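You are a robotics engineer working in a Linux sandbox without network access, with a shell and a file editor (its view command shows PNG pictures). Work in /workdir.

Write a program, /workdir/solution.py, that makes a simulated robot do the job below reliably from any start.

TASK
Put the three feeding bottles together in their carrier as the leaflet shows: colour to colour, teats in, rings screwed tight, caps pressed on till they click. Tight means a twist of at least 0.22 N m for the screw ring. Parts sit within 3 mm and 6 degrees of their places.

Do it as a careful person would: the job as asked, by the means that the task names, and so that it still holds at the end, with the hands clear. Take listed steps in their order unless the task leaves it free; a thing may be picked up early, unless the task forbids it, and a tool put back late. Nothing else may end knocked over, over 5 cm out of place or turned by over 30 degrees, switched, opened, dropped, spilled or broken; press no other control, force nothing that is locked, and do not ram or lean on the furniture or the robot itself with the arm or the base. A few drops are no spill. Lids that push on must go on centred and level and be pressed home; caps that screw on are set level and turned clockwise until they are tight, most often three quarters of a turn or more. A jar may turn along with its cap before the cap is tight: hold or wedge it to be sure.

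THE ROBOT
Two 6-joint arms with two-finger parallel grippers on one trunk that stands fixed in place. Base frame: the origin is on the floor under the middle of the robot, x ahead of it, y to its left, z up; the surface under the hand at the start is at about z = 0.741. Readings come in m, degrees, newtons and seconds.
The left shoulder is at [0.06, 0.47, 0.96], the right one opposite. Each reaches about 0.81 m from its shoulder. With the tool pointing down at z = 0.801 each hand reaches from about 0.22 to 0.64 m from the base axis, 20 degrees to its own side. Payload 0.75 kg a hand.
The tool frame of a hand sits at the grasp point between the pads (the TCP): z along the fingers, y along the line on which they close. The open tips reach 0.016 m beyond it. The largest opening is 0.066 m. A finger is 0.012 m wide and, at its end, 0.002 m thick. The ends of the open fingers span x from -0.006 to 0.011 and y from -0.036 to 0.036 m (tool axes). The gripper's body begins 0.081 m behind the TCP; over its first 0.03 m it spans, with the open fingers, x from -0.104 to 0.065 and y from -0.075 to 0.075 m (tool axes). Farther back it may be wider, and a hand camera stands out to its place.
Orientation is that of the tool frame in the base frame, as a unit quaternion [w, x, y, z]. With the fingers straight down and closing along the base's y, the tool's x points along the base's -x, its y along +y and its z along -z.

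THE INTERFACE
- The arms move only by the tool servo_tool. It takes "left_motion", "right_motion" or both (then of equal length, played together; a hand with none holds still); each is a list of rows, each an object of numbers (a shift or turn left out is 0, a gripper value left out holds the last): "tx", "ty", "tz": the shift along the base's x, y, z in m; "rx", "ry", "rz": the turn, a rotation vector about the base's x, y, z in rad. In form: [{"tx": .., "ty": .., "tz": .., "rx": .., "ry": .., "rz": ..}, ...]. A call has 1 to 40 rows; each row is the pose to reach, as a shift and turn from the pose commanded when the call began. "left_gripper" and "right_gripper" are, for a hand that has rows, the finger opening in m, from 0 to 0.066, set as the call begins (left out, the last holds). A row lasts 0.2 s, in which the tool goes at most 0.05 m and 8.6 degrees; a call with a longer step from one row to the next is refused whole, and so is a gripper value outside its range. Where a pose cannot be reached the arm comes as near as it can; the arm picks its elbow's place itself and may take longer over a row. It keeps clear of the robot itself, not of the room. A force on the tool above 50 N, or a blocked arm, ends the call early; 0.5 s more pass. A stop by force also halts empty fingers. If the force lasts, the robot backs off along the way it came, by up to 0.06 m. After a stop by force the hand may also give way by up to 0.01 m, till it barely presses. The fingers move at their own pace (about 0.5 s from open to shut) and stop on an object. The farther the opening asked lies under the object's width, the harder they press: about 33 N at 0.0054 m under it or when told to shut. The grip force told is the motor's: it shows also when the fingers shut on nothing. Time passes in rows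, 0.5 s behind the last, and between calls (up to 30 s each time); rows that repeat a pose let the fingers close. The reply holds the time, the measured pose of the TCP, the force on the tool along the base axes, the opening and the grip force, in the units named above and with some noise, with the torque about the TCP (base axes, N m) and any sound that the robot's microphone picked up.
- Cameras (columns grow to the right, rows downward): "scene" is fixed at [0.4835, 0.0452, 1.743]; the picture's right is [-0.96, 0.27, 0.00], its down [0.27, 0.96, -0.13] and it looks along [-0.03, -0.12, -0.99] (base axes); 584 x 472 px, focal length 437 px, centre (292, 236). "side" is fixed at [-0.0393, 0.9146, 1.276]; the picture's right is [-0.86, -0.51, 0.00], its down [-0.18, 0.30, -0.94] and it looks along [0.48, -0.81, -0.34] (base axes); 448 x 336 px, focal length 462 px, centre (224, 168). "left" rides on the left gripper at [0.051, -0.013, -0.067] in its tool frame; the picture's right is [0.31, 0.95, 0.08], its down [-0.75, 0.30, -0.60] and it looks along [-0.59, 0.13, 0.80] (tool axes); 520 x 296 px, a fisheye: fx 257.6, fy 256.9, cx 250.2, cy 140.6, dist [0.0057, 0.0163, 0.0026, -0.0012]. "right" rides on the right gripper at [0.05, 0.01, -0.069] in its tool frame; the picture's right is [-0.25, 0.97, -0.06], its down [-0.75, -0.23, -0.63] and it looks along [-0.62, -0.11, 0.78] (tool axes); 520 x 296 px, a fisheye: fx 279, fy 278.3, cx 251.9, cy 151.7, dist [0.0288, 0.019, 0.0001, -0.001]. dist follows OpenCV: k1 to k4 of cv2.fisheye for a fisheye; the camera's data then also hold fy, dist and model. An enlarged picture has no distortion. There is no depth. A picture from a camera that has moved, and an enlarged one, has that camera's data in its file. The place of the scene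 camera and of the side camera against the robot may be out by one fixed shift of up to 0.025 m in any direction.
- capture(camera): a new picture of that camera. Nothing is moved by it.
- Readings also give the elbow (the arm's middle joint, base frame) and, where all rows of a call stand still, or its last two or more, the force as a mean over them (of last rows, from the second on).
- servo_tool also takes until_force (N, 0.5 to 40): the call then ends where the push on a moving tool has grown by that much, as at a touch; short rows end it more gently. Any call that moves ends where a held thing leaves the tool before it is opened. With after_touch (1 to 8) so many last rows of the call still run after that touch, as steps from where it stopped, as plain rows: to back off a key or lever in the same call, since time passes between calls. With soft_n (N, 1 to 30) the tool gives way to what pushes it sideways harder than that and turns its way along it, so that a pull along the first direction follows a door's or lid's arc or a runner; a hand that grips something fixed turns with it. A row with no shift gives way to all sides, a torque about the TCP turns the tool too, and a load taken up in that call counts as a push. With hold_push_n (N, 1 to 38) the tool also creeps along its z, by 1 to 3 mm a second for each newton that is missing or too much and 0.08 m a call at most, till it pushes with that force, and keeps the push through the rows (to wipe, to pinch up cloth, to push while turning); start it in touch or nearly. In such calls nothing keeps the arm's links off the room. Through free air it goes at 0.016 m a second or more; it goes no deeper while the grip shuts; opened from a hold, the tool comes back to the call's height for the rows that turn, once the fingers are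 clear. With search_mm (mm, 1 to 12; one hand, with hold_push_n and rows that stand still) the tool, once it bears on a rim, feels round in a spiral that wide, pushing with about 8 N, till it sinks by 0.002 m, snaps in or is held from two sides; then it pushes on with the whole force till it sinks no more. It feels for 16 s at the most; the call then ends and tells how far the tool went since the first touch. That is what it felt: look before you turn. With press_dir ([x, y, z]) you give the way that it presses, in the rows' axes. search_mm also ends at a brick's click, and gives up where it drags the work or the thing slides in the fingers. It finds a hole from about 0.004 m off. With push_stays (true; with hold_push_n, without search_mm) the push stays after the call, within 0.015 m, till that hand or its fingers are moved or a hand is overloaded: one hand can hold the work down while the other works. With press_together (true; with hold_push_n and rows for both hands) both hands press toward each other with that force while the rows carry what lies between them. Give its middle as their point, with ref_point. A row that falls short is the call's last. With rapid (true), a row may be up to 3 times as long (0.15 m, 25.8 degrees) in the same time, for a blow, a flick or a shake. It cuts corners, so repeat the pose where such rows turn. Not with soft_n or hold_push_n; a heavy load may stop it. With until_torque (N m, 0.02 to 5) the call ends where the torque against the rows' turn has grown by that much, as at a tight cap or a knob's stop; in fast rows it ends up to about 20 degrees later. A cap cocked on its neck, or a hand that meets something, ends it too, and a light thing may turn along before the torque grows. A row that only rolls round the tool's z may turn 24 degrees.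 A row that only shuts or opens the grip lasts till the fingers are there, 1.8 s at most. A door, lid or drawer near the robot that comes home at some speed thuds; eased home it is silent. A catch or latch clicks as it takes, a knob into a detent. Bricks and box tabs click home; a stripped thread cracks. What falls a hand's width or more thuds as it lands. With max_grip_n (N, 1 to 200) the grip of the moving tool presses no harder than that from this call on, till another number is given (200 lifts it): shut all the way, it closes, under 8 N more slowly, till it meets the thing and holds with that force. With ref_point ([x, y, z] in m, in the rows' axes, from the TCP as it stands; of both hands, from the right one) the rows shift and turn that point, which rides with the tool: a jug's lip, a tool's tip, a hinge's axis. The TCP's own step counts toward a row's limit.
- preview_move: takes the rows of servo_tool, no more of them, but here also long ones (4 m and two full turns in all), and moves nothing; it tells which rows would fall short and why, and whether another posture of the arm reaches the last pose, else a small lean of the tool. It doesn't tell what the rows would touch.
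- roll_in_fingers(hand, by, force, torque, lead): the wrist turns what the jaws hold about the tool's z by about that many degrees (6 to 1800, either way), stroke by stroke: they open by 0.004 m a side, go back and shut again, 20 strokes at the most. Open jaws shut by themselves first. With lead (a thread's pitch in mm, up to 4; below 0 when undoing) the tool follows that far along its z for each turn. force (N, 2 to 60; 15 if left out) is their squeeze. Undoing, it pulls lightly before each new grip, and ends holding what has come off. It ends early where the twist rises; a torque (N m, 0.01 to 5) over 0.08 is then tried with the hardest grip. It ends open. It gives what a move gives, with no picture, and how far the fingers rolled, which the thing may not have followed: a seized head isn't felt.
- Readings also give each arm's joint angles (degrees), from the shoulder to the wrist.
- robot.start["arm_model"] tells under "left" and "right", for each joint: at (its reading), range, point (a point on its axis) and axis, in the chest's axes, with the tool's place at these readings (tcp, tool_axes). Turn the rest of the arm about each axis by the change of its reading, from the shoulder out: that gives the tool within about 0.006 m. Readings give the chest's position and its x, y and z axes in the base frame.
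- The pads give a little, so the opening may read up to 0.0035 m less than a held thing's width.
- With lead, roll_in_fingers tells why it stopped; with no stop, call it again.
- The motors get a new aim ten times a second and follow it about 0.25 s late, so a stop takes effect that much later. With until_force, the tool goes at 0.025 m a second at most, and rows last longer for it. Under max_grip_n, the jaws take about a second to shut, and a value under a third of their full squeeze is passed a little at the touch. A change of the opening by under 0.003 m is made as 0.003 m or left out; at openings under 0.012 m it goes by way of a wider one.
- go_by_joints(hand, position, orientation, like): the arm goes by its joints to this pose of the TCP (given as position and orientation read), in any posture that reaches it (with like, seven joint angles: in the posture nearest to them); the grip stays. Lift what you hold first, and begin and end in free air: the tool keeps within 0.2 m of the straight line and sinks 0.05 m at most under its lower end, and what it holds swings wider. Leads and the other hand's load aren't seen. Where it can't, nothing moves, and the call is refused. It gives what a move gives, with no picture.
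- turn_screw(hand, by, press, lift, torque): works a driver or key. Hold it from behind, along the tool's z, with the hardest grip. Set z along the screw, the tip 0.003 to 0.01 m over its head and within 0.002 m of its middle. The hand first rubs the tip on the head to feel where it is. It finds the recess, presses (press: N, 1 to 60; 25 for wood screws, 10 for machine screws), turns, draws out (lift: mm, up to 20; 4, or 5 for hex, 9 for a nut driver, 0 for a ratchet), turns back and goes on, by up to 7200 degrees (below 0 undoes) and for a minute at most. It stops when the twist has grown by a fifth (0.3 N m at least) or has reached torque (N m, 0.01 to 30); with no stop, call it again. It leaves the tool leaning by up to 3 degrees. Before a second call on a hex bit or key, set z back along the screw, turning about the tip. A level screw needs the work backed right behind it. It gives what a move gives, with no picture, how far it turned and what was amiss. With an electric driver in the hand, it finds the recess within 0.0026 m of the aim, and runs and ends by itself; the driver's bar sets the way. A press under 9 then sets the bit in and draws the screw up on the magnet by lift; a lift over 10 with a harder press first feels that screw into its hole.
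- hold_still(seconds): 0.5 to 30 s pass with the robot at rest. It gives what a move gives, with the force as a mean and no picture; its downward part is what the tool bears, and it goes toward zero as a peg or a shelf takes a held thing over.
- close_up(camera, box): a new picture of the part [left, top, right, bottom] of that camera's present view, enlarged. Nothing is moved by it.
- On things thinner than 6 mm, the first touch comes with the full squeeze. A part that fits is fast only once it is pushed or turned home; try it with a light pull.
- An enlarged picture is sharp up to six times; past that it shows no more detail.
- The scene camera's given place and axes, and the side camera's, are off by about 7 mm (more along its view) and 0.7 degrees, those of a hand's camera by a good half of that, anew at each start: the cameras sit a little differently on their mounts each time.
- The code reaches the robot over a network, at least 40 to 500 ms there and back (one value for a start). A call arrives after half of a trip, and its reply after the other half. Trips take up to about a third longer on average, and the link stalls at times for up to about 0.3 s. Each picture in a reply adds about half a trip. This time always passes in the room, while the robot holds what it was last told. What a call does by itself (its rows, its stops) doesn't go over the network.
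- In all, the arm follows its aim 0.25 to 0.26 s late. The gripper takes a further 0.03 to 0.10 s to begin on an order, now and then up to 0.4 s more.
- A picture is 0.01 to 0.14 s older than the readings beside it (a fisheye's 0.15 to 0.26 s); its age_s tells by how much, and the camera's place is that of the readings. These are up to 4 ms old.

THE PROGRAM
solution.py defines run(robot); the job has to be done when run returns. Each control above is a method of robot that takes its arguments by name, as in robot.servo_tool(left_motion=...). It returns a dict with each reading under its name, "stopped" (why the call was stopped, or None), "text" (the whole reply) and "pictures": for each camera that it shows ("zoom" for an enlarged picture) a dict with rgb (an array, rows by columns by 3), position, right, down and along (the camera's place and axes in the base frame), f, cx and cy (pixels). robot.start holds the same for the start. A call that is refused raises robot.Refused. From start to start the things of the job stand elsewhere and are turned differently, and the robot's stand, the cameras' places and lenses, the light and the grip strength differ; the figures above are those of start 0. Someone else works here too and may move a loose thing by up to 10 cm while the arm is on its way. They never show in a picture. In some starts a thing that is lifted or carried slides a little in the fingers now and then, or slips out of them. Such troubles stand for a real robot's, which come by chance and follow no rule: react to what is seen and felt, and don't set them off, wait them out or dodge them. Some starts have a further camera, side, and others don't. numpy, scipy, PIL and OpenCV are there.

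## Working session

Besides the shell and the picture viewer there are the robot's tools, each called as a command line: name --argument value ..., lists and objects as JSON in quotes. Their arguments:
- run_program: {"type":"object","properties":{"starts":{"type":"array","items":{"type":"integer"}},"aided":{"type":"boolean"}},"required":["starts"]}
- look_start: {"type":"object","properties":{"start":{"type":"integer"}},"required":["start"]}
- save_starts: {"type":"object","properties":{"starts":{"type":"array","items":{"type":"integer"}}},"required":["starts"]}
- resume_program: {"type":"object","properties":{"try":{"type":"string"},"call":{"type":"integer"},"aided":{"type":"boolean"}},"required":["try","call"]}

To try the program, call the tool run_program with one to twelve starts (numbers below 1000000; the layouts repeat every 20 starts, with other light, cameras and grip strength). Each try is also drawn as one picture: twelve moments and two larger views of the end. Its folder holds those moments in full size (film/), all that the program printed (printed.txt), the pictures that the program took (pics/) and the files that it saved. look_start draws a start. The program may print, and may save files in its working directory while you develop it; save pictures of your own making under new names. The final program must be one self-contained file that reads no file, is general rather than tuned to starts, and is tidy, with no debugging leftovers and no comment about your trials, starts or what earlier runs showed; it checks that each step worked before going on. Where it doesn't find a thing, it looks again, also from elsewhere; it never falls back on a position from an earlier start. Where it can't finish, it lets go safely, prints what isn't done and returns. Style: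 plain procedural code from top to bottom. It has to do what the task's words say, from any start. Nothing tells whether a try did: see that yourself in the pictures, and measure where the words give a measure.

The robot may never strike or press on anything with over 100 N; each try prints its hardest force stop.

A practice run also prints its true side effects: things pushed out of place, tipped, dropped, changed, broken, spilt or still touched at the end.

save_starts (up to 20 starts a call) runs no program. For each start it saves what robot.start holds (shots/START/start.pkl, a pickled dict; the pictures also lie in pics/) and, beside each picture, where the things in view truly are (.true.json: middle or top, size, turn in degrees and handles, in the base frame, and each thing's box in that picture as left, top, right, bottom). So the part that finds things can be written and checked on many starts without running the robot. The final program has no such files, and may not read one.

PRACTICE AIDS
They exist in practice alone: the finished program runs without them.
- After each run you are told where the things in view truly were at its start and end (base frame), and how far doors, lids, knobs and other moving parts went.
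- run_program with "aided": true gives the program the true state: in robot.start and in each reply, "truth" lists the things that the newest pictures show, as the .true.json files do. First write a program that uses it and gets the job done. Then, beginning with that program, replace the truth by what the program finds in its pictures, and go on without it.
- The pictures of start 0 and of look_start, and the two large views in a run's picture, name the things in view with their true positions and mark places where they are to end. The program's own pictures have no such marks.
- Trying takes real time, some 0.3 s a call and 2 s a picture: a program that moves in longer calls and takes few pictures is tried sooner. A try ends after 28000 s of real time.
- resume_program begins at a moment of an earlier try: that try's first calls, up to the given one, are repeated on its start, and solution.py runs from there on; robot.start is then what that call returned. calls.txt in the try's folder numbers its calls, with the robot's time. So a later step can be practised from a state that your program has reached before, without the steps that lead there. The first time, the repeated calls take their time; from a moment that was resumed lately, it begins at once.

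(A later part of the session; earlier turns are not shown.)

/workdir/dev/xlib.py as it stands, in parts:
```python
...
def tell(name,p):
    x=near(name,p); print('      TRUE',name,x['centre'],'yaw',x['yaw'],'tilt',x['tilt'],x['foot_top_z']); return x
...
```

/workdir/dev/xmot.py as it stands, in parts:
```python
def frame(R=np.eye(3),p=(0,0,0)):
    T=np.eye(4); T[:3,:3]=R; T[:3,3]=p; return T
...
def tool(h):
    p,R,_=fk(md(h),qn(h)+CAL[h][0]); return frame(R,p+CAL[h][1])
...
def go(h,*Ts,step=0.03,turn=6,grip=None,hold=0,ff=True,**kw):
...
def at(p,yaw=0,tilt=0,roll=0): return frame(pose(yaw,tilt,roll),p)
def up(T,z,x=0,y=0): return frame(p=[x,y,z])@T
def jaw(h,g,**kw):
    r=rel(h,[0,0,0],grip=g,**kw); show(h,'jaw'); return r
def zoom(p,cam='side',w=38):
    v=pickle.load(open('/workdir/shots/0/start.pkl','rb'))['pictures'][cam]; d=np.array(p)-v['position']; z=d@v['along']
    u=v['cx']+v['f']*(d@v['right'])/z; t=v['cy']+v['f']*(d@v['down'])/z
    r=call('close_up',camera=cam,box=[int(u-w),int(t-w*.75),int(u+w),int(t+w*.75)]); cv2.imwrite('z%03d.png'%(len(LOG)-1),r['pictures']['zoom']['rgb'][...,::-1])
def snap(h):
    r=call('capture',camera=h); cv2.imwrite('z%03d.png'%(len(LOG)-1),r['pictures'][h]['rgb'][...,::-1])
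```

```bash
cd /workdir; cat >> dev/xmot.py <<'E'
s=0.229/0.24
def gp(p,yaw,tilt,g=(0.002,0,0.009)): return at(p,yaw,tilt)@frame(p=-np.array(g))
def down(h,T,zs=(0.04,0.02,0.008,0),**kw):
    for z in zs: go(h,up(T,z),step=0.007,**kw)
def tru(name,p):
    x=tell(name,p); return np.array(x['centre']),x['yaw']
E
sed -i 's/DB=np.radians(.*/DB=np.radians([0.11,0.75,0.47,0.04,0.15,0.15])/' dev/xmot.py
cat > dev/e2.py <<'E'
def main(robot):
    h='right'
    go('left',at([0.3,0.4,1.0]))
    c=np.array([0.491,-0.104]); a=np.radians(100); u=np.array([np.cos(a),np.sin(a)])
    p=c-u*0.0372
    T=at([*p,0.775],10,0)
    go(h,up(T,0.06),grip=0.045); go(h,up(T,0.03),step=0.01)
    go(h,up(T,-0.005),step=0.007)
    jaw(h,0.0)
    T2=at([0.335,-0.0772,0.775],0,0)
    go(h,up(T,0.015),up(T2,0.015),step=0.015,turn=3)
    go(h,up(T2,-0.005),step=0.005,hold=3)
    jaw(h,0.045)
    go(h,up(T2,0.06),at([0.3,-0.35,0.95]))
    c,cy=tru('bottle carrier',c); u=np.array([np.cos(np.radians(cy)),np.sin(np.radians(cy)),0])
    h='left'
    print('BOTTLE')
    T=gp([0.442,0.231,0.745+0.092*s],-23-45,25)
    go(h,up(T,0.07),grip=0.06); down(h,T); snap(h); zoom(T[:3,3],w=60)
    jaw(h,0.0); tru('feeding bottle',T[:2,3])
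    go(h,up(T,0.06),step=0.015); snap(h); tru('feeding bottle',T[:2,3])
    P=c-u*0.078*s
    T=gp([P[0],P[1],0.775+0.092*s],cy-90-45,25)
    go(h,up(T,0.04),step=0.02); down(h,T,(0.02,0.01,0.003)); snap(h); print(P); tru('feeding bottle',P[:2]); zoom(T[:3,3]-[0,0,.05],w=60)
    go(h,up(T,-0.006),step=0.003,hold=2); tru('feeding bottle',P[:2])
    go(h,up(T,-0.02),step=0.004,hold=2,until_force=8); tru('feeding bottle',P[:2])
    go(h,up(T,-0.04),step=0.004,hold=2,until_force=8); tru('feeding bottle',P[:2]); tru('bottle carrier',c[:2])
    jaw(h,0.06); go(h,up(tool(h),0.06),step=0.015); snap(h); b,_=tru('feeding bottle',P[:2]); tru('bottle carrier',c[:2])
    print('TEAT')
    T=gp([0.444,0.133,0.745+0.035*s],-45,25)
    go(h,up(T,0.13),grip=0.035); down(h,T); snap(h); zoom(T[:3,3])
    jaw(h,0.0,max_grip_n=12); tru('bottle teat',T[:2,3]); snap(h)
    go(h,up(T,0.13),step=0.015); snap(h); tru('bottle teat',T[:2,3])
    top=b[2]+0.0485*s
    T=gp([b[0],b[1],top+0.035*s],-60,25)
    go(h,up(T,0.04),step=0.02); down(h,T,(0.02,0.01,0.003)); snap(h); tru('bottle teat',b[:2]); zoom(T[:3,3]-[0,0,.03])
    go(h,up(T,-0.004),step=0.003,hold=2); tru('bottle teat',b[:2])
    go(h,up(T,-0.009),step=0.003,hold=2); tru('bottle teat',b[:2])
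    jaw(h,0.03); go(h,up(tool(h),0.05),step=0.015); snap(h); tru('bottle teat',b[:2]); b,_=tru('feeding bottle',P[:2]); zoom(T[:3,3]-[0,0,.03])
    go(h,at([0.22,0.3,1.0]))
    print('RING'); h='right'
    T=gp([0.416,-0.263,0.745+0.009],-20,0,(0,0,0.009))
    go(h,up(T,0.1),grip=0.066); down(h,T); snap(h); zoom(T[:3,3])
    jaw(h,0.0); tru('screw ring',T[:2,3]); snap(h)
    go(h,up(T,0.16),step=0.02); snap(h); tru('screw ring',T[:2,3])
    T=gp([b[0],b[1],top+0.009],50,0,(0,0,0.009))
    go(h,up(T,0.06),step=0.02); down(h,T,(0.04,0.02,0.01,0.005)); snap(h); tru('screw ring',b[:2]); zoom(T[:3,3])
    for z in(0.0,-0.004,-0.008,-0.012):
        go(h,up(T,z),step=0.003,hold=2,until_force=6); tru('screw ring',b[:2])
    snap(h); zoom(T[:3,3]); tru('bottle teat',b[:2]); tru('feeding bottle',P[:2]); tru('bottle carrier',c[:2])
E
cat dev/kin.py dev/xlib.py dev/xmot.py dev/e2.py > solution.py
```

```text
(no output)
```

run_program --starts '[0]' --aided true

```text
start 0: the program ran to its end; ended at 128 s after 79 calls; force stops 0; side effects: feed ring pink is still touched; picture: runs/006_start0/film.png
truly, at the start (base frame, m): bottle carrier middle [0.491, -0.104, 0.758], turned 100.0 degrees; feeding bottle middle [0.442, 0.231, 0.791], turned -113.0 degrees; bottle teat middle [0.444, 0.133, 0.765], turned -44.0 degrees; feeding bottle middle [0.611, 0.227, 0.791], turned 16.0 degrees; bottle teat middle [0.539, 0.132, 0.765], turned -121.0 degrees; feeding bottle middle [0.531, 0.218, 0.791], turned -9.0 degrees; bottle teat middle [0.61, 0.152, 0.765], turned 26.0 degrees; screw ring middle [0.416, -0.263, 0.755], turned 132.0 degrees; teat cap middle [0.459, -0.381, 0.763], turned 7.0 degrees; screw ring middle [0.577, -0.342, 0.755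], turned -103.0 degrees; teat cap middle [0.565, -0.402, 0.763], turned 146.0 degrees; screw ring middle [0.485, -0.295, 0.755], turned 117.0 degrees; teat cap middle [0.391, -0.347, 0.763], turned 66.0 degrees; ring drying tray middle [0.488, -0.348, 0.747], turned -107.0 degrees; bottle drying tray middle [0.524, 0.169, 0.747], turned -87.0 degrees; leaflet middle [0.794, -0.117, 0.874], turned -92.0 degrees
truly, at the end (base frame, m): bottle carrier middle [0.336, -0.041, 0.758], turned 90.0 degrees; feeding bottle middle [0.336, -0.115, 0.795], turned -89.0 degrees; bottle teat middle [0.343, -0.122, 0.845], turned -45.0 degrees; feeding bottle middle [0.612, 0.226, 0.791], turned 16.0 degrees; bottle teat middle [0.541, 0.13, 0.765], turned -120.0 degrees; feeding bottle middle [0.532, 0.217, 0.791], turned -9.0 degrees; bottle teat middle [0.612, 0.151, 0.765], turned 27.0 degrees; screw ring middle [0.341, -0.117, 0.862], turned -157.0 degrees; teat cap middle [0.459, -0.381, 0.763], turned 7.0 degrees; screw ring middle [0.577, -0.342, 0.755], turned -103.0 degrees; teat cap middle [0.564, -0.402, 0.763], turned 146.0 degrees; screw ring middle [0.485, -0.295, 0.755], turned 118.0 degrees; teat cap middle [0.391, -0.347, 0.763], turned 66.0 degrees; ring drying tray middle [0.488, -0.348, 0.747], turned -107.0 degrees; bottle drying tray middle [0.526, 0.167, 0.747], turned -86.0 degrees; leaflet middle [0.794, -0.117, 0.874], turned -92.0 degrees
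g as the tool got
   >> ["stopped in row 6 (right hand): the force on the tool changed by as much as was asked; the commanded pose now lies on the row's line, as far along as the tool got"]
74 right t 121.9 [ 0.3413 -0.1171  0.8676] err [ 5.3 -2.1  8.4] [ 0.5 -0.6 -0.6] dq [-0.62 -0.96 -0.18 -0.21  0.34  0.04] F [-0.2 -7.7 25.8] T [-0.04, -0.11, -0.01] gap 0.0475 33.1
      TRUE screw ring [0.342, -0.116, 0.862] yaw -157.0 tilt 8 [0.847, 0.876]
   stopped: stopped in row 4 (right hand): the force on the tool changed by as much as was asked; the commanded pose now lies on the row's line, as far along as the tool got
   >> ["stopped in row 4 (right hand): the force on the tool changed by as much as was asked; the commanded pose now lies on the row's line, as far along as the tool got"]
75 right t 123.6 [ 0.3419 -0.117   0.8678] err [ 5.9 -2.  12.5] [ 0.7 -0.7 -0.7] dq [-0.69 -1.37 -0.41 -0.15  0.82  0.04] F [-0.7 -0.9  1.2] T [0.01, -0.18, 0.01] gap 0.0475 33.1
      TRUE screw ring [0.343, -0.116, 0.862] yaw -157.0 tilt 8 [0.847, 0.877]
   stopped: stopped in row 4 (right hand): the force on the tool changed by as much as was asked; the commanded pose now lies on the row's line, as far along as the tool got
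   >> ["stopped in row 4 (right hand): the force on the tool changed by as much as was asked; the commanded pose now lies on the row's line, as far along as the tool got"]
76 right t 125.4 [ 0.341  -0.1176  0.8682] err [ 5.  -2.6 16.9] [ 0.3 -0.4 -0.2] dq [-0.66 -1.65 -0.88 -0.13  2.08 -0.4 ] F [-1.4 -1.4  4.4] T [0.05, -0.09, -0.04] gap 0.0475 32.9
      TRUE screw ring [0.342, -0.117, 0.862] yaw -157.0 tilt 8 [0.847, 0.877]
   stopped: stopped in row 2 (right hand): the force on the tool changed by as much as was asked; the commanded pose now lies on the row's line, as far along as the tool got
   >> ["stopped in row 2 (right hand): the force on the tool changed by as much as was asked; the commanded pose now lies on the row's line, as far along as the tool got"]
77 right t 126.6 [ 0.3408 -0.1186  0.8686] err [ 4.8 -3.6 21.3] [-0.1 -0.1 -0.2] dq [-0.7  -1.99 -1.28 -0.17  3.23 -0.43] F [-1.8 -1.6  4.1] T [0.07, -0.06, -0.01] gap 0.0475 33.0
      TRUE screw ring [0.341, -0.117, 0.862] yaw -157.0 tilt 9 [0.847, 0.878]
      TRUE bottle teat [0.343, -0.122, 0.845] yaw -45.0 tilt 74 [0.821, 0.869]
      TRUE feeding bottle [0.336, -0.115, 0.795] yaw -89.0 tilt 0 [0.749, 0.841]
      TRUE bottle carrier [0.336, -0.041, 0.758] yaw 90.0 tilt 0 [0.741, 0.775]
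```

```bash
cd /workdir; ls; ls dev runs runs/006_start0; cat runs/006_start0/printed.txt | cut -c1-260 | head -150
```

```text
dev
pics
runs
shots
solution.py
start0
v
dev:
a1.py
a2.py
a3.py
a4.pkl
a4.py
a5.pkl
a5.py
a6.py
a7.py
a8.py
common.py
e1.py
e2.py
kin.py
mont.py
vis0.py
vis1.py
xlib.py
xmot.py

runs:
002_start0
003_start0
005_start0
006_start0

runs/006_start0:
calls.txt
film
film.png
log.pkl
pics
printed.txt
solution.py
z015.png
z016.png
z019.png
z024.png
z025.png
z031.png
z037.png
z038.png
z040.png
z042.png
z047.png
z048.png
z053.png
z054.png
z061.png
z062.png
z064.png
z066.png
z072.png
z073.png
z078.png
z079.png
1 left t 3.1 [0.2992 0.3996 1.0057] err [-0.8 -0.4  5.7] [-1.1  0.3  0.2] dq [-0.75 -0.36 -0.81  1.12  1.14 -0.8 ] F [ 4.5 -1.1  1.2] T [0.05, 0.11, 0.04] gap 0.066 0.0
2 right t 5.6 [ 0.4951 -0.1436  0.8265] err [-2.4 -3.  -8.5] [-0.2  0.4 -0.1] dq [-0.11  0.17  1.39  0.03 -1.12  0.02] F [-7.4 -5.6  1.2] T [0.04, -0.15, 0.02] gap 0.0449 0.1
3 right t 7.1 [ 0.4975 -0.141   0.808 ] err [ 0.  -0.4  3. ] [-0.1  0.  -0.1] dq [-0.01 -0.24 -0.16 -0.07  0.49  0.15] F [1.6 1.  2. ] T [-0.03, 0.12, -0.01] gap 0.0449 0.1
4 right t 9.2 [ 0.4967 -0.1411  0.7695] err [-0.8 -0.4 -0.5] [ 0.  -0.1  0.1] dq [ 0.02 -0.18  0.47 -0.03 -0.35 -0.07] F [1.1 1.4 1.7] T [-0.04, 0.14, -0.04] gap 0.0449 0.1
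5 jaw t 10.4 [ 0.496  -0.1386  0.7693] [ 1.  -1.3  7.5] F [2.03 1.58 3.77] T [-0.04, 0.28, -0.08] gap 0.0238 32.5
6 right t 14.0 [ 0.3347 -0.0777  0.7889] err [-0.3 -0.5 -1.1] [-0.9 -0.   0.2] dq [ 0.22  0.44 -0.59 -0.65  0.88  0.43] F [ 5.4  7.3 -5.9] T [-0.19, 0.11, -0.06] gap 0.0238 33.3
7 right t 16.4 [ 0.3367 -0.0787  0.7716] err [ 1.7 -1.5  1.6] [-0.1 -0.4 -0.1] dq [-0.11 -0.3   0.22 -0.47 -0.04  0.24] F [ 1.1  1.3 -0.1] T [-0.19, 0.08, -0.04] gap 0.0238 32.9
8 jaw t 17.6 [ 0.3343 -0.0747  0.7707] [ 1.4 -0.9 -2.9] F [1.54 2.11 1.01] T [-0.12, 0.04, 0.05] gap 0.0446 0.0
9 right t 21.0 [ 0.3009 -0.3442  0.9611] err [ 0.9  5.8 11.1] [ 1.1 -0.6  0. ] dq [ 0.47 -0.89 -1.44  0.78  1.28  0.18] F [4.  1.8 0.6] T [0.09, -0.08, -0.04] gap 0.0446 0.1
      TRUE bottle carrier [0.337, -0.041, 0.758] yaw 90.0 tilt 0 [0.741, 0.775]
BOTTLE
10 left t 24.2 [0.4394 0.2355 0.9048] err [-1.8  2.6 -7. ] [ 0.3  1.1 -0.2] dq [-0.36  0.75  0.22  0.31  0.42 -0.58] F [-4.7  2.6  0.4] T [0.09, 0.13, -0.06] gap 0.0601 0.1
11 left t 26.0 [0.4408 0.2321 0.8826] err [-0.5 -0.7  0.8] [-0.  -0.2 -0.1] dq [ 0.14 -0.14  0.07 -0.04 -0.08 -0.02] F [0.9 0.1 3.1] T [0.04, 0.13, -0.08] gap 0.0601 0.0
12 left t 27.6 [0.4402 0.2332 0.8624] err [-1.1  0.4  0.6] [-0.   0.1 -0.1] dq [-0.03 -0.19  0.16  0.07  0.17 -0.12] F [ 1.8 -0.6  2.9] T [-0.02, 0.15, -0.05] gap 0.0601 0.1
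13 left t 28.9 [0.4419 0.2338 0.8502] err [0.6 0.9 0.4] [ 0.1 -0.1  0.3] dq [-0.05 -0.1   0.02 -0.34 -0.1   0.53] F [ 1.4 -0.9  3.2] T [0.08, 0.1, -0.08] gap 0.0601 0.1
14 left t 30.3 [0.441  0.2318 0.8407] err [-0.2 -1.  -1.1] [-0.2 -0.1 -0.1] dq [ 0.07  0.15  0.1   0.56 -0.3  -0.59] F [ 1.4 -1.2  2.5] T [0.07, 0.14, -0.08] gap 0.0601 0.1
17 jaw t 33.1 [0.4387 0.2281 0.8413] [-12.6 -23.2 -71.5] F [-0.27  0.56  7.09] T [0.02, 0.08, -0.05] gap 0.036 32.9
      TRUE feeding bottle [0.443, 0.229, 0.791] yaw -113.0 tilt 0 [0.745, 0.837]
18 left t 34.8 [0.4409 0.2326 0.8978] err [-0.4 -0.2 -4. ] [ 0.3  0.  -0.5] dq [ 0.08  0.47  0.12  0.05 -0.31 -0.64] F [ 0.9  0.2 -5.1] T [-0.09, -0.12, 0.1] gap 0.036 33.1
      TRUE feeding bottle [0.442, 0.232, 0.845] yaw -114.0 tilt 1 [0.798, 0.892]
20 left t 40.0 [ 0.3355 -0.1136  0.9044] err [-0.1  0.4 -7.4] [ 1.5 -0.1 -0.1] dq [ 0.19  1.48 -1.65 -0.59  1.52 -0.21] F [-4.3 12.3 -0.8] T [-0.11, 0.02, -0.02] gap 0.036 32.5
21 left t 41.2 [ 0.3374 -0.1125  0.8858] err [ 1.8  1.5 -5.9] [0.8 0.1 0.5] dq [-0.09  0.83 -0.6  -0.34  0.59  0.41] F [  5.8 -16.   -1. ] T [0.15, 0.02, 0.02] gap 0.036 32.9
22 left t 42.3 [ 0.3359 -0.1129  0.8818] err [0.3 1.1 0.1] [-0.2 -0.1 -0. ] dq [-0.07 -0.48  0.96 -0.04 -0.69  0.02] F [  6.1 -15.   -0.7] T [0.13, -0.02, 0.04] gap 0.036 31.9
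23 left t 43.5 [ 0.3365 -0.115   0.8822] err [ 0.9 -1.   7.4] [-0.8 -0.2  0.1] dq [-0.06 -0.69  0.08  0.06 -0.2   0.03] F [-5.3 11.5 -0.6] T [-0.09, -0.05, -0.03] gap 0.036 32.5
[ 0.337  -0.1154  0.758 ]
      TRUE feeding bottle [0.338, -0.117, 0.83] yaw -90.0 tilt 0 [0.783, 0.876]
26 left t 47.0 [ 0.3347 -0.1128  0.8646] err [-0.9  1.2 -1.2] [ 0.2 -0.   0.1] dq [ 0.09 -0.16  0.51 -0.24 -0.09  0.28] F [-0.6  2.7  0.9] T [-0.13, 0.02, -0.01] gap 0.036 32.5
      TRUE feeding bottle [0.336, -0.114, 0.812] yaw -90.0 tilt 1 [0.765, 0.858]
27 left t 49.0 [ 0.3356 -0.1134  0.8511] err [-0.   0.6 -0.7] [ 0.4  0.1 -0.4] dq [-0.04  0.15 -0.24  0.15  0.4  -0.55] F [-0.4  0.6  1.6] T [0.15, 0.03, 0.04] gap 0.036 32.9
      TRUE feeding bottle [0.336, -0.115, 0.798] yaw -91.0 tilt 1 [0.752, 0.845]
   stopped: stopped in row 4 (left hand): the force on the tool changed by as much as was asked; the commanded pose now lies on the row's line, as far along as the tool got
   >> ["stopped in row 4 (left hand): the force on the tool changed by as much as was asked; the commanded pose now lies on the row's line, as far along as the tool got"]
28 left t 50.8 [ 0.3356 -0.1144  0.8476] err [ 0.  -0.4 15.8] [-0.1 -0.1  0.1] dq [ 0.03 -1.1  -0.93  0.21  1.88 -0.32] F [ 2.1 -7.4  4.7] T [0.27, 0.03, 0.06] gap 0.036 32.6
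      TRUE feeding bottle [0.337, -0.116, 0.795] yaw -90.0 tilt 0 [0.748, 0.842]
      TRUE bottle carrier [0.336, -0.041, 0.758] yaw 90.0 tilt 0 [0.741, 0.775]
29 jaw t 52.1 [ 0.3309 -0.1217  0.8476] [ -8.6 -26.6 -48.3] F [ 2.63 -7.67  1.13] T [0.14, 0.01, 0.04] gap 0.0601 0.0
30 left t 53.8 [ 0.3368 -0.1196  0.9111] err [ 1.2 -4.7  3.4] [-0.3 -0.1 -0.5] dq [-0.01  1.26 -2.97  0.36  1.31 -0.82] F [ 0.1  0.1 -4. ] T [-0.12, -0.1, -0.04] gap 0.0601 0.0
      TRUE feeding bottle [0.336, -0.115, 0.795] yaw -91.0 tilt 0 [0.749, 0.841]
      TRUE bottle carrier [0.336, -0.041, 0.758] yaw 90.0 tilt 0 [0.741, 0.775]
TEAT
32 left t 57.2 [0.4421 0.1349 0.9282] err [-0.5  0.5 10.9] [-1.   0.2  0.3] dq [-0.34 -1.19 -0.25  1.27  0.92 -0.6 ] F [ 6.1 -5.3 -1.5] T [0.13, 0.07, -0.03] gap 0.035 0.1
33 left t 61.1 [0.4389 0.1362 0.8291] err [-3.7  1.8  1.7] [-0.   0.3 -0. ] dq [ 0.05 -0.71  0.78  0.4   0.17 -0.22] F [ 1.7 -0.8  1.7] T [0.13, 0.09, -0.02] gap 0.035 0.1
34 left t 62.8 [0.4435 0.1339 0.808 ] err [ 0.9 -0.6  0.6] [-0.  -0.2 -0.5] dq [-0.09  0.05 -0.2   0.44  0.06 -1.  ] F [-2.2  2.   3.4] T [0.13, 0.06, -0.03] gap 0.035 0.1
35 left t 64.0 [0.4413 0.1353 0.7955] err [-1.3  0.9  0.1] [0.1 0.  0.6] dq [ 0.16 -0.22  0.36 -0.91 -0.11  1.49] F [ 0.9 -1.   2. ] T [0.1, 0.1, 0.04] gap 0.035 0.1
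36 left t 65.2 [0.4432 0.1337 0.7864] err [ 0.6 -0.7 -1. ] [-0.2 -0.1 -0. ] dq [-0.03  0.21 -0.07  0.45 -0.32 -0.42] F [-3.9  3.3  1.4] T [0.14, 0.06, -0.01] gap 0.035 0.1
39 jaw t 69.8 [0.4423 0.1231 0.7892] [ -8.7 -26.1 -49.3] F [-3.42  2.43  3.84] T [0.09, 0.19, -0.06] gap 0.0083 10.6
      TRUE bottle teat [0.445, 0.131, 0.765] yaw -45.0 tilt 1 [0.744, 0.785]
41 left t 73.0 [0.4397 0.1376 0.9121] err [-2.9  3.2 -5.3] [ 0.4  0.7 -0. ] dq [-0.12  0.04  0.82  0.26 -0.08 -0.29] F [ 0.2 -0.2 -3.6] T [-0.08, -0.08, 0.01] gap 0.0073 11.3
      TRUE bottle teat [0.438, 0.139, 0.888] yaw -45.0 tilt 4 [0.866, 0.909]
43 left t 77.2 [ 0.335  -0.1148  0.9187] err [ 0.  -1.5 -4.9] [ 0.6 -0.1 -0.3] dq [ 0.12  1.01 -1.07 -0.23  0.52 -0.18] F [-5.9 11.7 -1.3] T [-0.09, -0.03, -0.03] gap 0.0073 11.0
44 left t 78.7 [ 0.337  -0.1132  0.9024] err [ 2.   0.1 -1.2] [ 0.4 -0.1  0.1] dq [-0.1   0.55 -0.88 -0.25  0.62  0.02] F [  5.6 -12.7  -0.6] T [0.16, 0.09, 0.03] gap 0.0073 10.9
45 left t 79.9 [ 0.335  -0.1115  0.8894] err [ 0.   1.8 -4.3] [0.3 0.2 0.2] dq [-0.06  0.04  0.65 -0.02 -0.3   0.21] F [  6.1 -14.9   0.6] T [0.14, 0.03, -0.01] gap 0.0073 11.5
46 left t 81.1 [ 0.3342 -0.1125  0.8858] err [-0.8  0.8 -0.9] [-0.2 -0.  -0.5] dq [-0.05 -0.46  1.1   0.33 -0.86 -0.66] F [ 3.7 -8.9  2.7] T [0.14, 0.13, 0.01] gap 0.0076 12.4
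      TRUE bottle teat [0.333, -0.11, 0.861] yaw -61.0 tilt 5 [0.839, 0.882]
49 left t 84.0 [ 0.3359 -0.1142  0.8873] err [ 0.9 -0.9  7.6] [-0.5 -0.5  0.1] dq [ 0.05 -0.51 -0.33 -0.35  0.25  0.26] F [-4.3  9.8 -0. ] T [0.11, 0.09, 0.01] gap 0.0076 12.2
      TRUE bottle teat [0.334, -0.112, 0.862] yaw -60.0 tilt 5 [0.841, 0.884]
50 left t 86.3 [ 0.3362 -0.1151  0.8805] err [ 1.2 -1.8  5.9] [-0.9 -0.3  0.1] dq [-0.03 -0.47  0.04 -0.01 -0.52  0.14] F [-2.3  5.2  5.3] T [-0.13, -0.08, 0.02] gap 0.0076 12.1
      TRUE bottle teat [0.333, -0.111, 0.857] yaw -59.0 tilt 19 [0.832, 0.882]
51 jaw t 87.5 [ 0.3307 -0.1207  0.8731] [-11.7 -25.2 -62.7] F [-1.23  2.24  2.21] T [-0.08, -0.08, 0.0] gap 0.0304 0.1
52 left t 89.4 [ 0.3358 -0.1151  0.9203] err [ 0.9 -0.6 -3.8] [ 0.9  0.1 -0.2] dq [ 0.    1.26 -1.85 -0.17  1.44 -0.29] F [ 0.9  0.4 -3.6] T [-0.11, -0.03, -0.05] gap 0.0304 0.0
      TRUE bottle teat [0.342, -0.121, 0.848] yaw -45.0 tilt 51 [0.821, 0.875]
      TRUE feeding bottle [0.336, -0.115, 0.795] yaw -90.0 tilt 0 [0.749, 0.841]
55 left t 94.3 [0.2196 0.2974 1.017 ] err [-0.4 -2.6 17. ] [ 0.1 -2.1 -0. ] dq [ 1.98 -1.1  -2.4  -1.74  2.26  2.19] F [ 3.3 -3.7  0.9] T [-0.06, -0.1, -0.04] gap 0.0304 0.1
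RING
56 right t 96.4 [ 0.4158 -0.2642  0.8563] err [-0.2 -1.2 -6.7] [-0.8  0.7 -0.1] dq [ 0.05  1.11 -0.26 -0.44  0.13  0.35] F [-3.5 -2.4  0.9] T [-0.03, 0.14, -0.05] gap 0.0657 0.0
57 right t 98.9 [ 0.4162 -0.2627  0.804 ] err [0.2 0.3 1. ] [-0.  -0.2 -0. ] dq [ 0.08 -0.14  0.01 -0.17 -0.01  0.23] F [1.9 1.5 2.6] T [-0.02, 0.05, 0.0] gap 0.0657 0.0
58 right t 100.5 [ 0.415  -0.2631  0.7831] err [-1.  -0.1  0.1] [0.2 0.  0.1] dq [-0.04 -0.19  0.35  0.31 -0.28 -0.35] F [ 1.9 -0.1  1.5] T [-0.12, 0.09, 0.05] gap 0.0657 0.1
59 right t 101.7 [ 0.4166 -0.2622  0.7719] err [0.6 0.8 0.9] [ 0.1  0.3 -0.1] dq [-0.04  0.09 -0.43  0.28  0.54 -0.11] F [-4.4 -1.7  1.4] T [-0.05, 0.11, 0.0] gap 0.0657 0.1
60 right t 103.0 [ 0.4155 -0.2638  0.762 ] err [-0.5 -0.8 -1. ] [-0.1  0.1 -0.2] dq [-0.04  0.09  0.11 -0.07 -0.1   0.25] F [1.1 0.1 1.9] T [-0.02, 0.12, -0.06] gap 0.0657 0.0
63 jaw t 105.7 [ 0.415  -0.2617  0.7615] [  0.8  -1.2 -23.1] F [ 0.81 -0.19  8.51] T [0.28, 0.06, 0.01] gap 0.0475 33.0
      TRUE screw ring [0.416, -0.264, 0.755] yaw 132.0 tilt 0 [0.745, 0.765]
65 right t 108.9 [ 0.42   -0.2618  0.9227] err [ 4.   1.2 -0.3] [ 0.2 -0.1  0.3] dq [-0.19  0.6  -0.83  0.11  0.01 -0.51] F [ 0.5 -0.3 -3.2] T [-0.01, -0.1, 0.04] gap 0.0475 33.2
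      TRUE screw ring [0.42, -0.262, 0.916] yaw 133.0 tilt 0 [0.905, 0.926]
67 right t 112.7 [ 0.3343 -0.1155  0.9174] err [-1.7 -0.5 -1.9] [-0.   1.1  0. ] dq [-0.26  0.31 -0.09  0.94  0.48 -0.62] F [-4.6 -5.4 -0.7] T [0.08, -0.1, 0.0] gap 0.0475 32.9
68 right t 114.2 [ 0.3367 -0.1166  0.9003] err [ 0.7 -1.6  1. ] [0.  0.3 0.2] dq [-0.28 -0.13 -0.    0.22  0.29 -0.52] F [-0.1  0.7  2. ] T [-0.08, 0.07, -0.05] gap 0.0475 33.1
69 right t 115.8 [ 0.3365 -0.1138  0.8803] err [0.5 1.2 1. ] [ 0.  -0.1  0.1] dq [ 0.07  0.08 -0.34 -0.07  0.17  0.04] F [-1.1 -0.1  3.4] T [-0.1, 0.05, -0.04] gap 0.0475 32.9
70 right t 117.2 [ 0.3403 -0.1143  0.8781] err [4.3 0.7 8.8] [ 0.8 -1.  -0.3] dq [-0.24 -0.96 -0.28 -0.35 -0.02  0.22] F [ 0.4  0.6 14.5] T [-0.34, -0.06, -0.06] gap 0.0475 33.5
71 right t 118.8 [ 0.3413 -0.1168  0.8677] err [ 5.3 -1.8  3.4] [ 0.5 -0.9 -0.6] dq [-0.5  -0.56  0.2  -0.45 -0.59  0.27] F [ 2.4 -2.  20. ] T [-0.33, -0.3, -0.01] gap 0.0475 33.3
      TRUE screw ring [0.342, -0.116, 0.861] yaw -157.0 tilt 6 [0.847, 0.875]
   stopped: stopped in row 6 (right hand): the force on the tool changed by as much as was asked; the commanded pose now lies on the row's line, as far along as the tool got
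   >> ["stopped in row 6 (right hand): the force on the tool changed by as much as was asked; the commanded pose now lies on the row's line, as far along as the tool got"]
74 right t 121.9 [ 0.3413 -0.1171  0.8676] err [ 5.3 -2.1  8.4] [ 0.5 -0.6 -0.6] dq [-0.62 -0.96 -0.18 -0.21  0.34  0.04] F [-0.2 -7.7 25.8] T [-0.04, -0.11, -0.01] gap 0.0475 33.1
      TRUE screw ring [0.342, -0.116, 0.862] yaw -157.0 tilt 8 [0.847, 0.876]
   stopped: stopped in row 4 (right hand): the force on the tool changed by as much as was asked; the commanded pose now lies on the row's line, as far along as the tool got
   >> ["stopped in row 4 (right hand): the force on the tool changed by as much as was asked; the commanded pose now lies on the row's line, as far along as the tool got"]
75 right t 123.6 [ 0.3419 -0.117   0.8678] err [ 5.9 -2.  12.5] [ 0.7 -0.7 -0.7] dq [-0.69 -1.37 -0.41 -0.15  0.82  0.04] F [-0.7 -0.9  1.2] T [0.01, -0.18, 0.01] gap 0.0475 33.1
      TRUE screw ring [0.343, -0.116, 0.862] yaw -157.0 tilt 8 [0.847, 0.877]
   stopped: stopped in row 4 (right hand): the force on the tool changed by as much as was asked; the commanded pose now lies on the row's line, as far along as the tool got
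   >> ["stopped in row 4 (right hand): the force on the tool changed by as much as was asked; the commanded pose now lies on the row's line, as far along as the tool got"]
76 right t 125.4 [ 0.341  -0.1176  0.8682] err [ 5.  -2.6 16.9] [ 0.3 -0.4 -0.2] dq [-0.66 -1.65 -0.88 -0.13  2.08 -0.4 ] F [-1.4 -1.4  4.4] T [0.05, -0.09, -0.04] gap 0.0475 32.9
      TRUE screw ring [0.342, -0.117, 0.862] yaw -157.0 tilt 8 [0.847, 0.877]
   stopped: stopped in row 2 (right hand): the force on the tool changed by as much as was asked; the commanded pose now lies on the row's line, as far along as the tool got
   >> ["stopped in row 2 (right hand): the force on the tool changed by as much as was asked; the commanded pose now lies on the row's line, as far along as the tool got"]
77 right t 126.6 [ 0.3408 -0.1186  0.8686] err [ 4.8 -3.6 21.3] [-0.1 -0.1 -0.2] dq [-0.7  -1.99 -1.28 -0.17  3.23 -0.43] F [-1.8 -1.6  4.1] T [0.07, -0.06, -0.01] gap 0.0475 33.0
      TRUE screw ring [0.341, -0.117, 0.862] yaw -157.0 tilt 9 [0.847, 0.878]
      TRUE bottle teat [0.343, -0.122, 0.845] yaw -45.0 tilt 74 [0.821, 0.869]
      TRUE feeding bottle [0.336, -0.115, 0.795] yaw -89.0 tilt 0 [0.749, 0.841]
      TRUE bottle carrier [0.336, -0.041, 0.758] yaw 90.0 tilt 0 [0.741, 0.775]
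```

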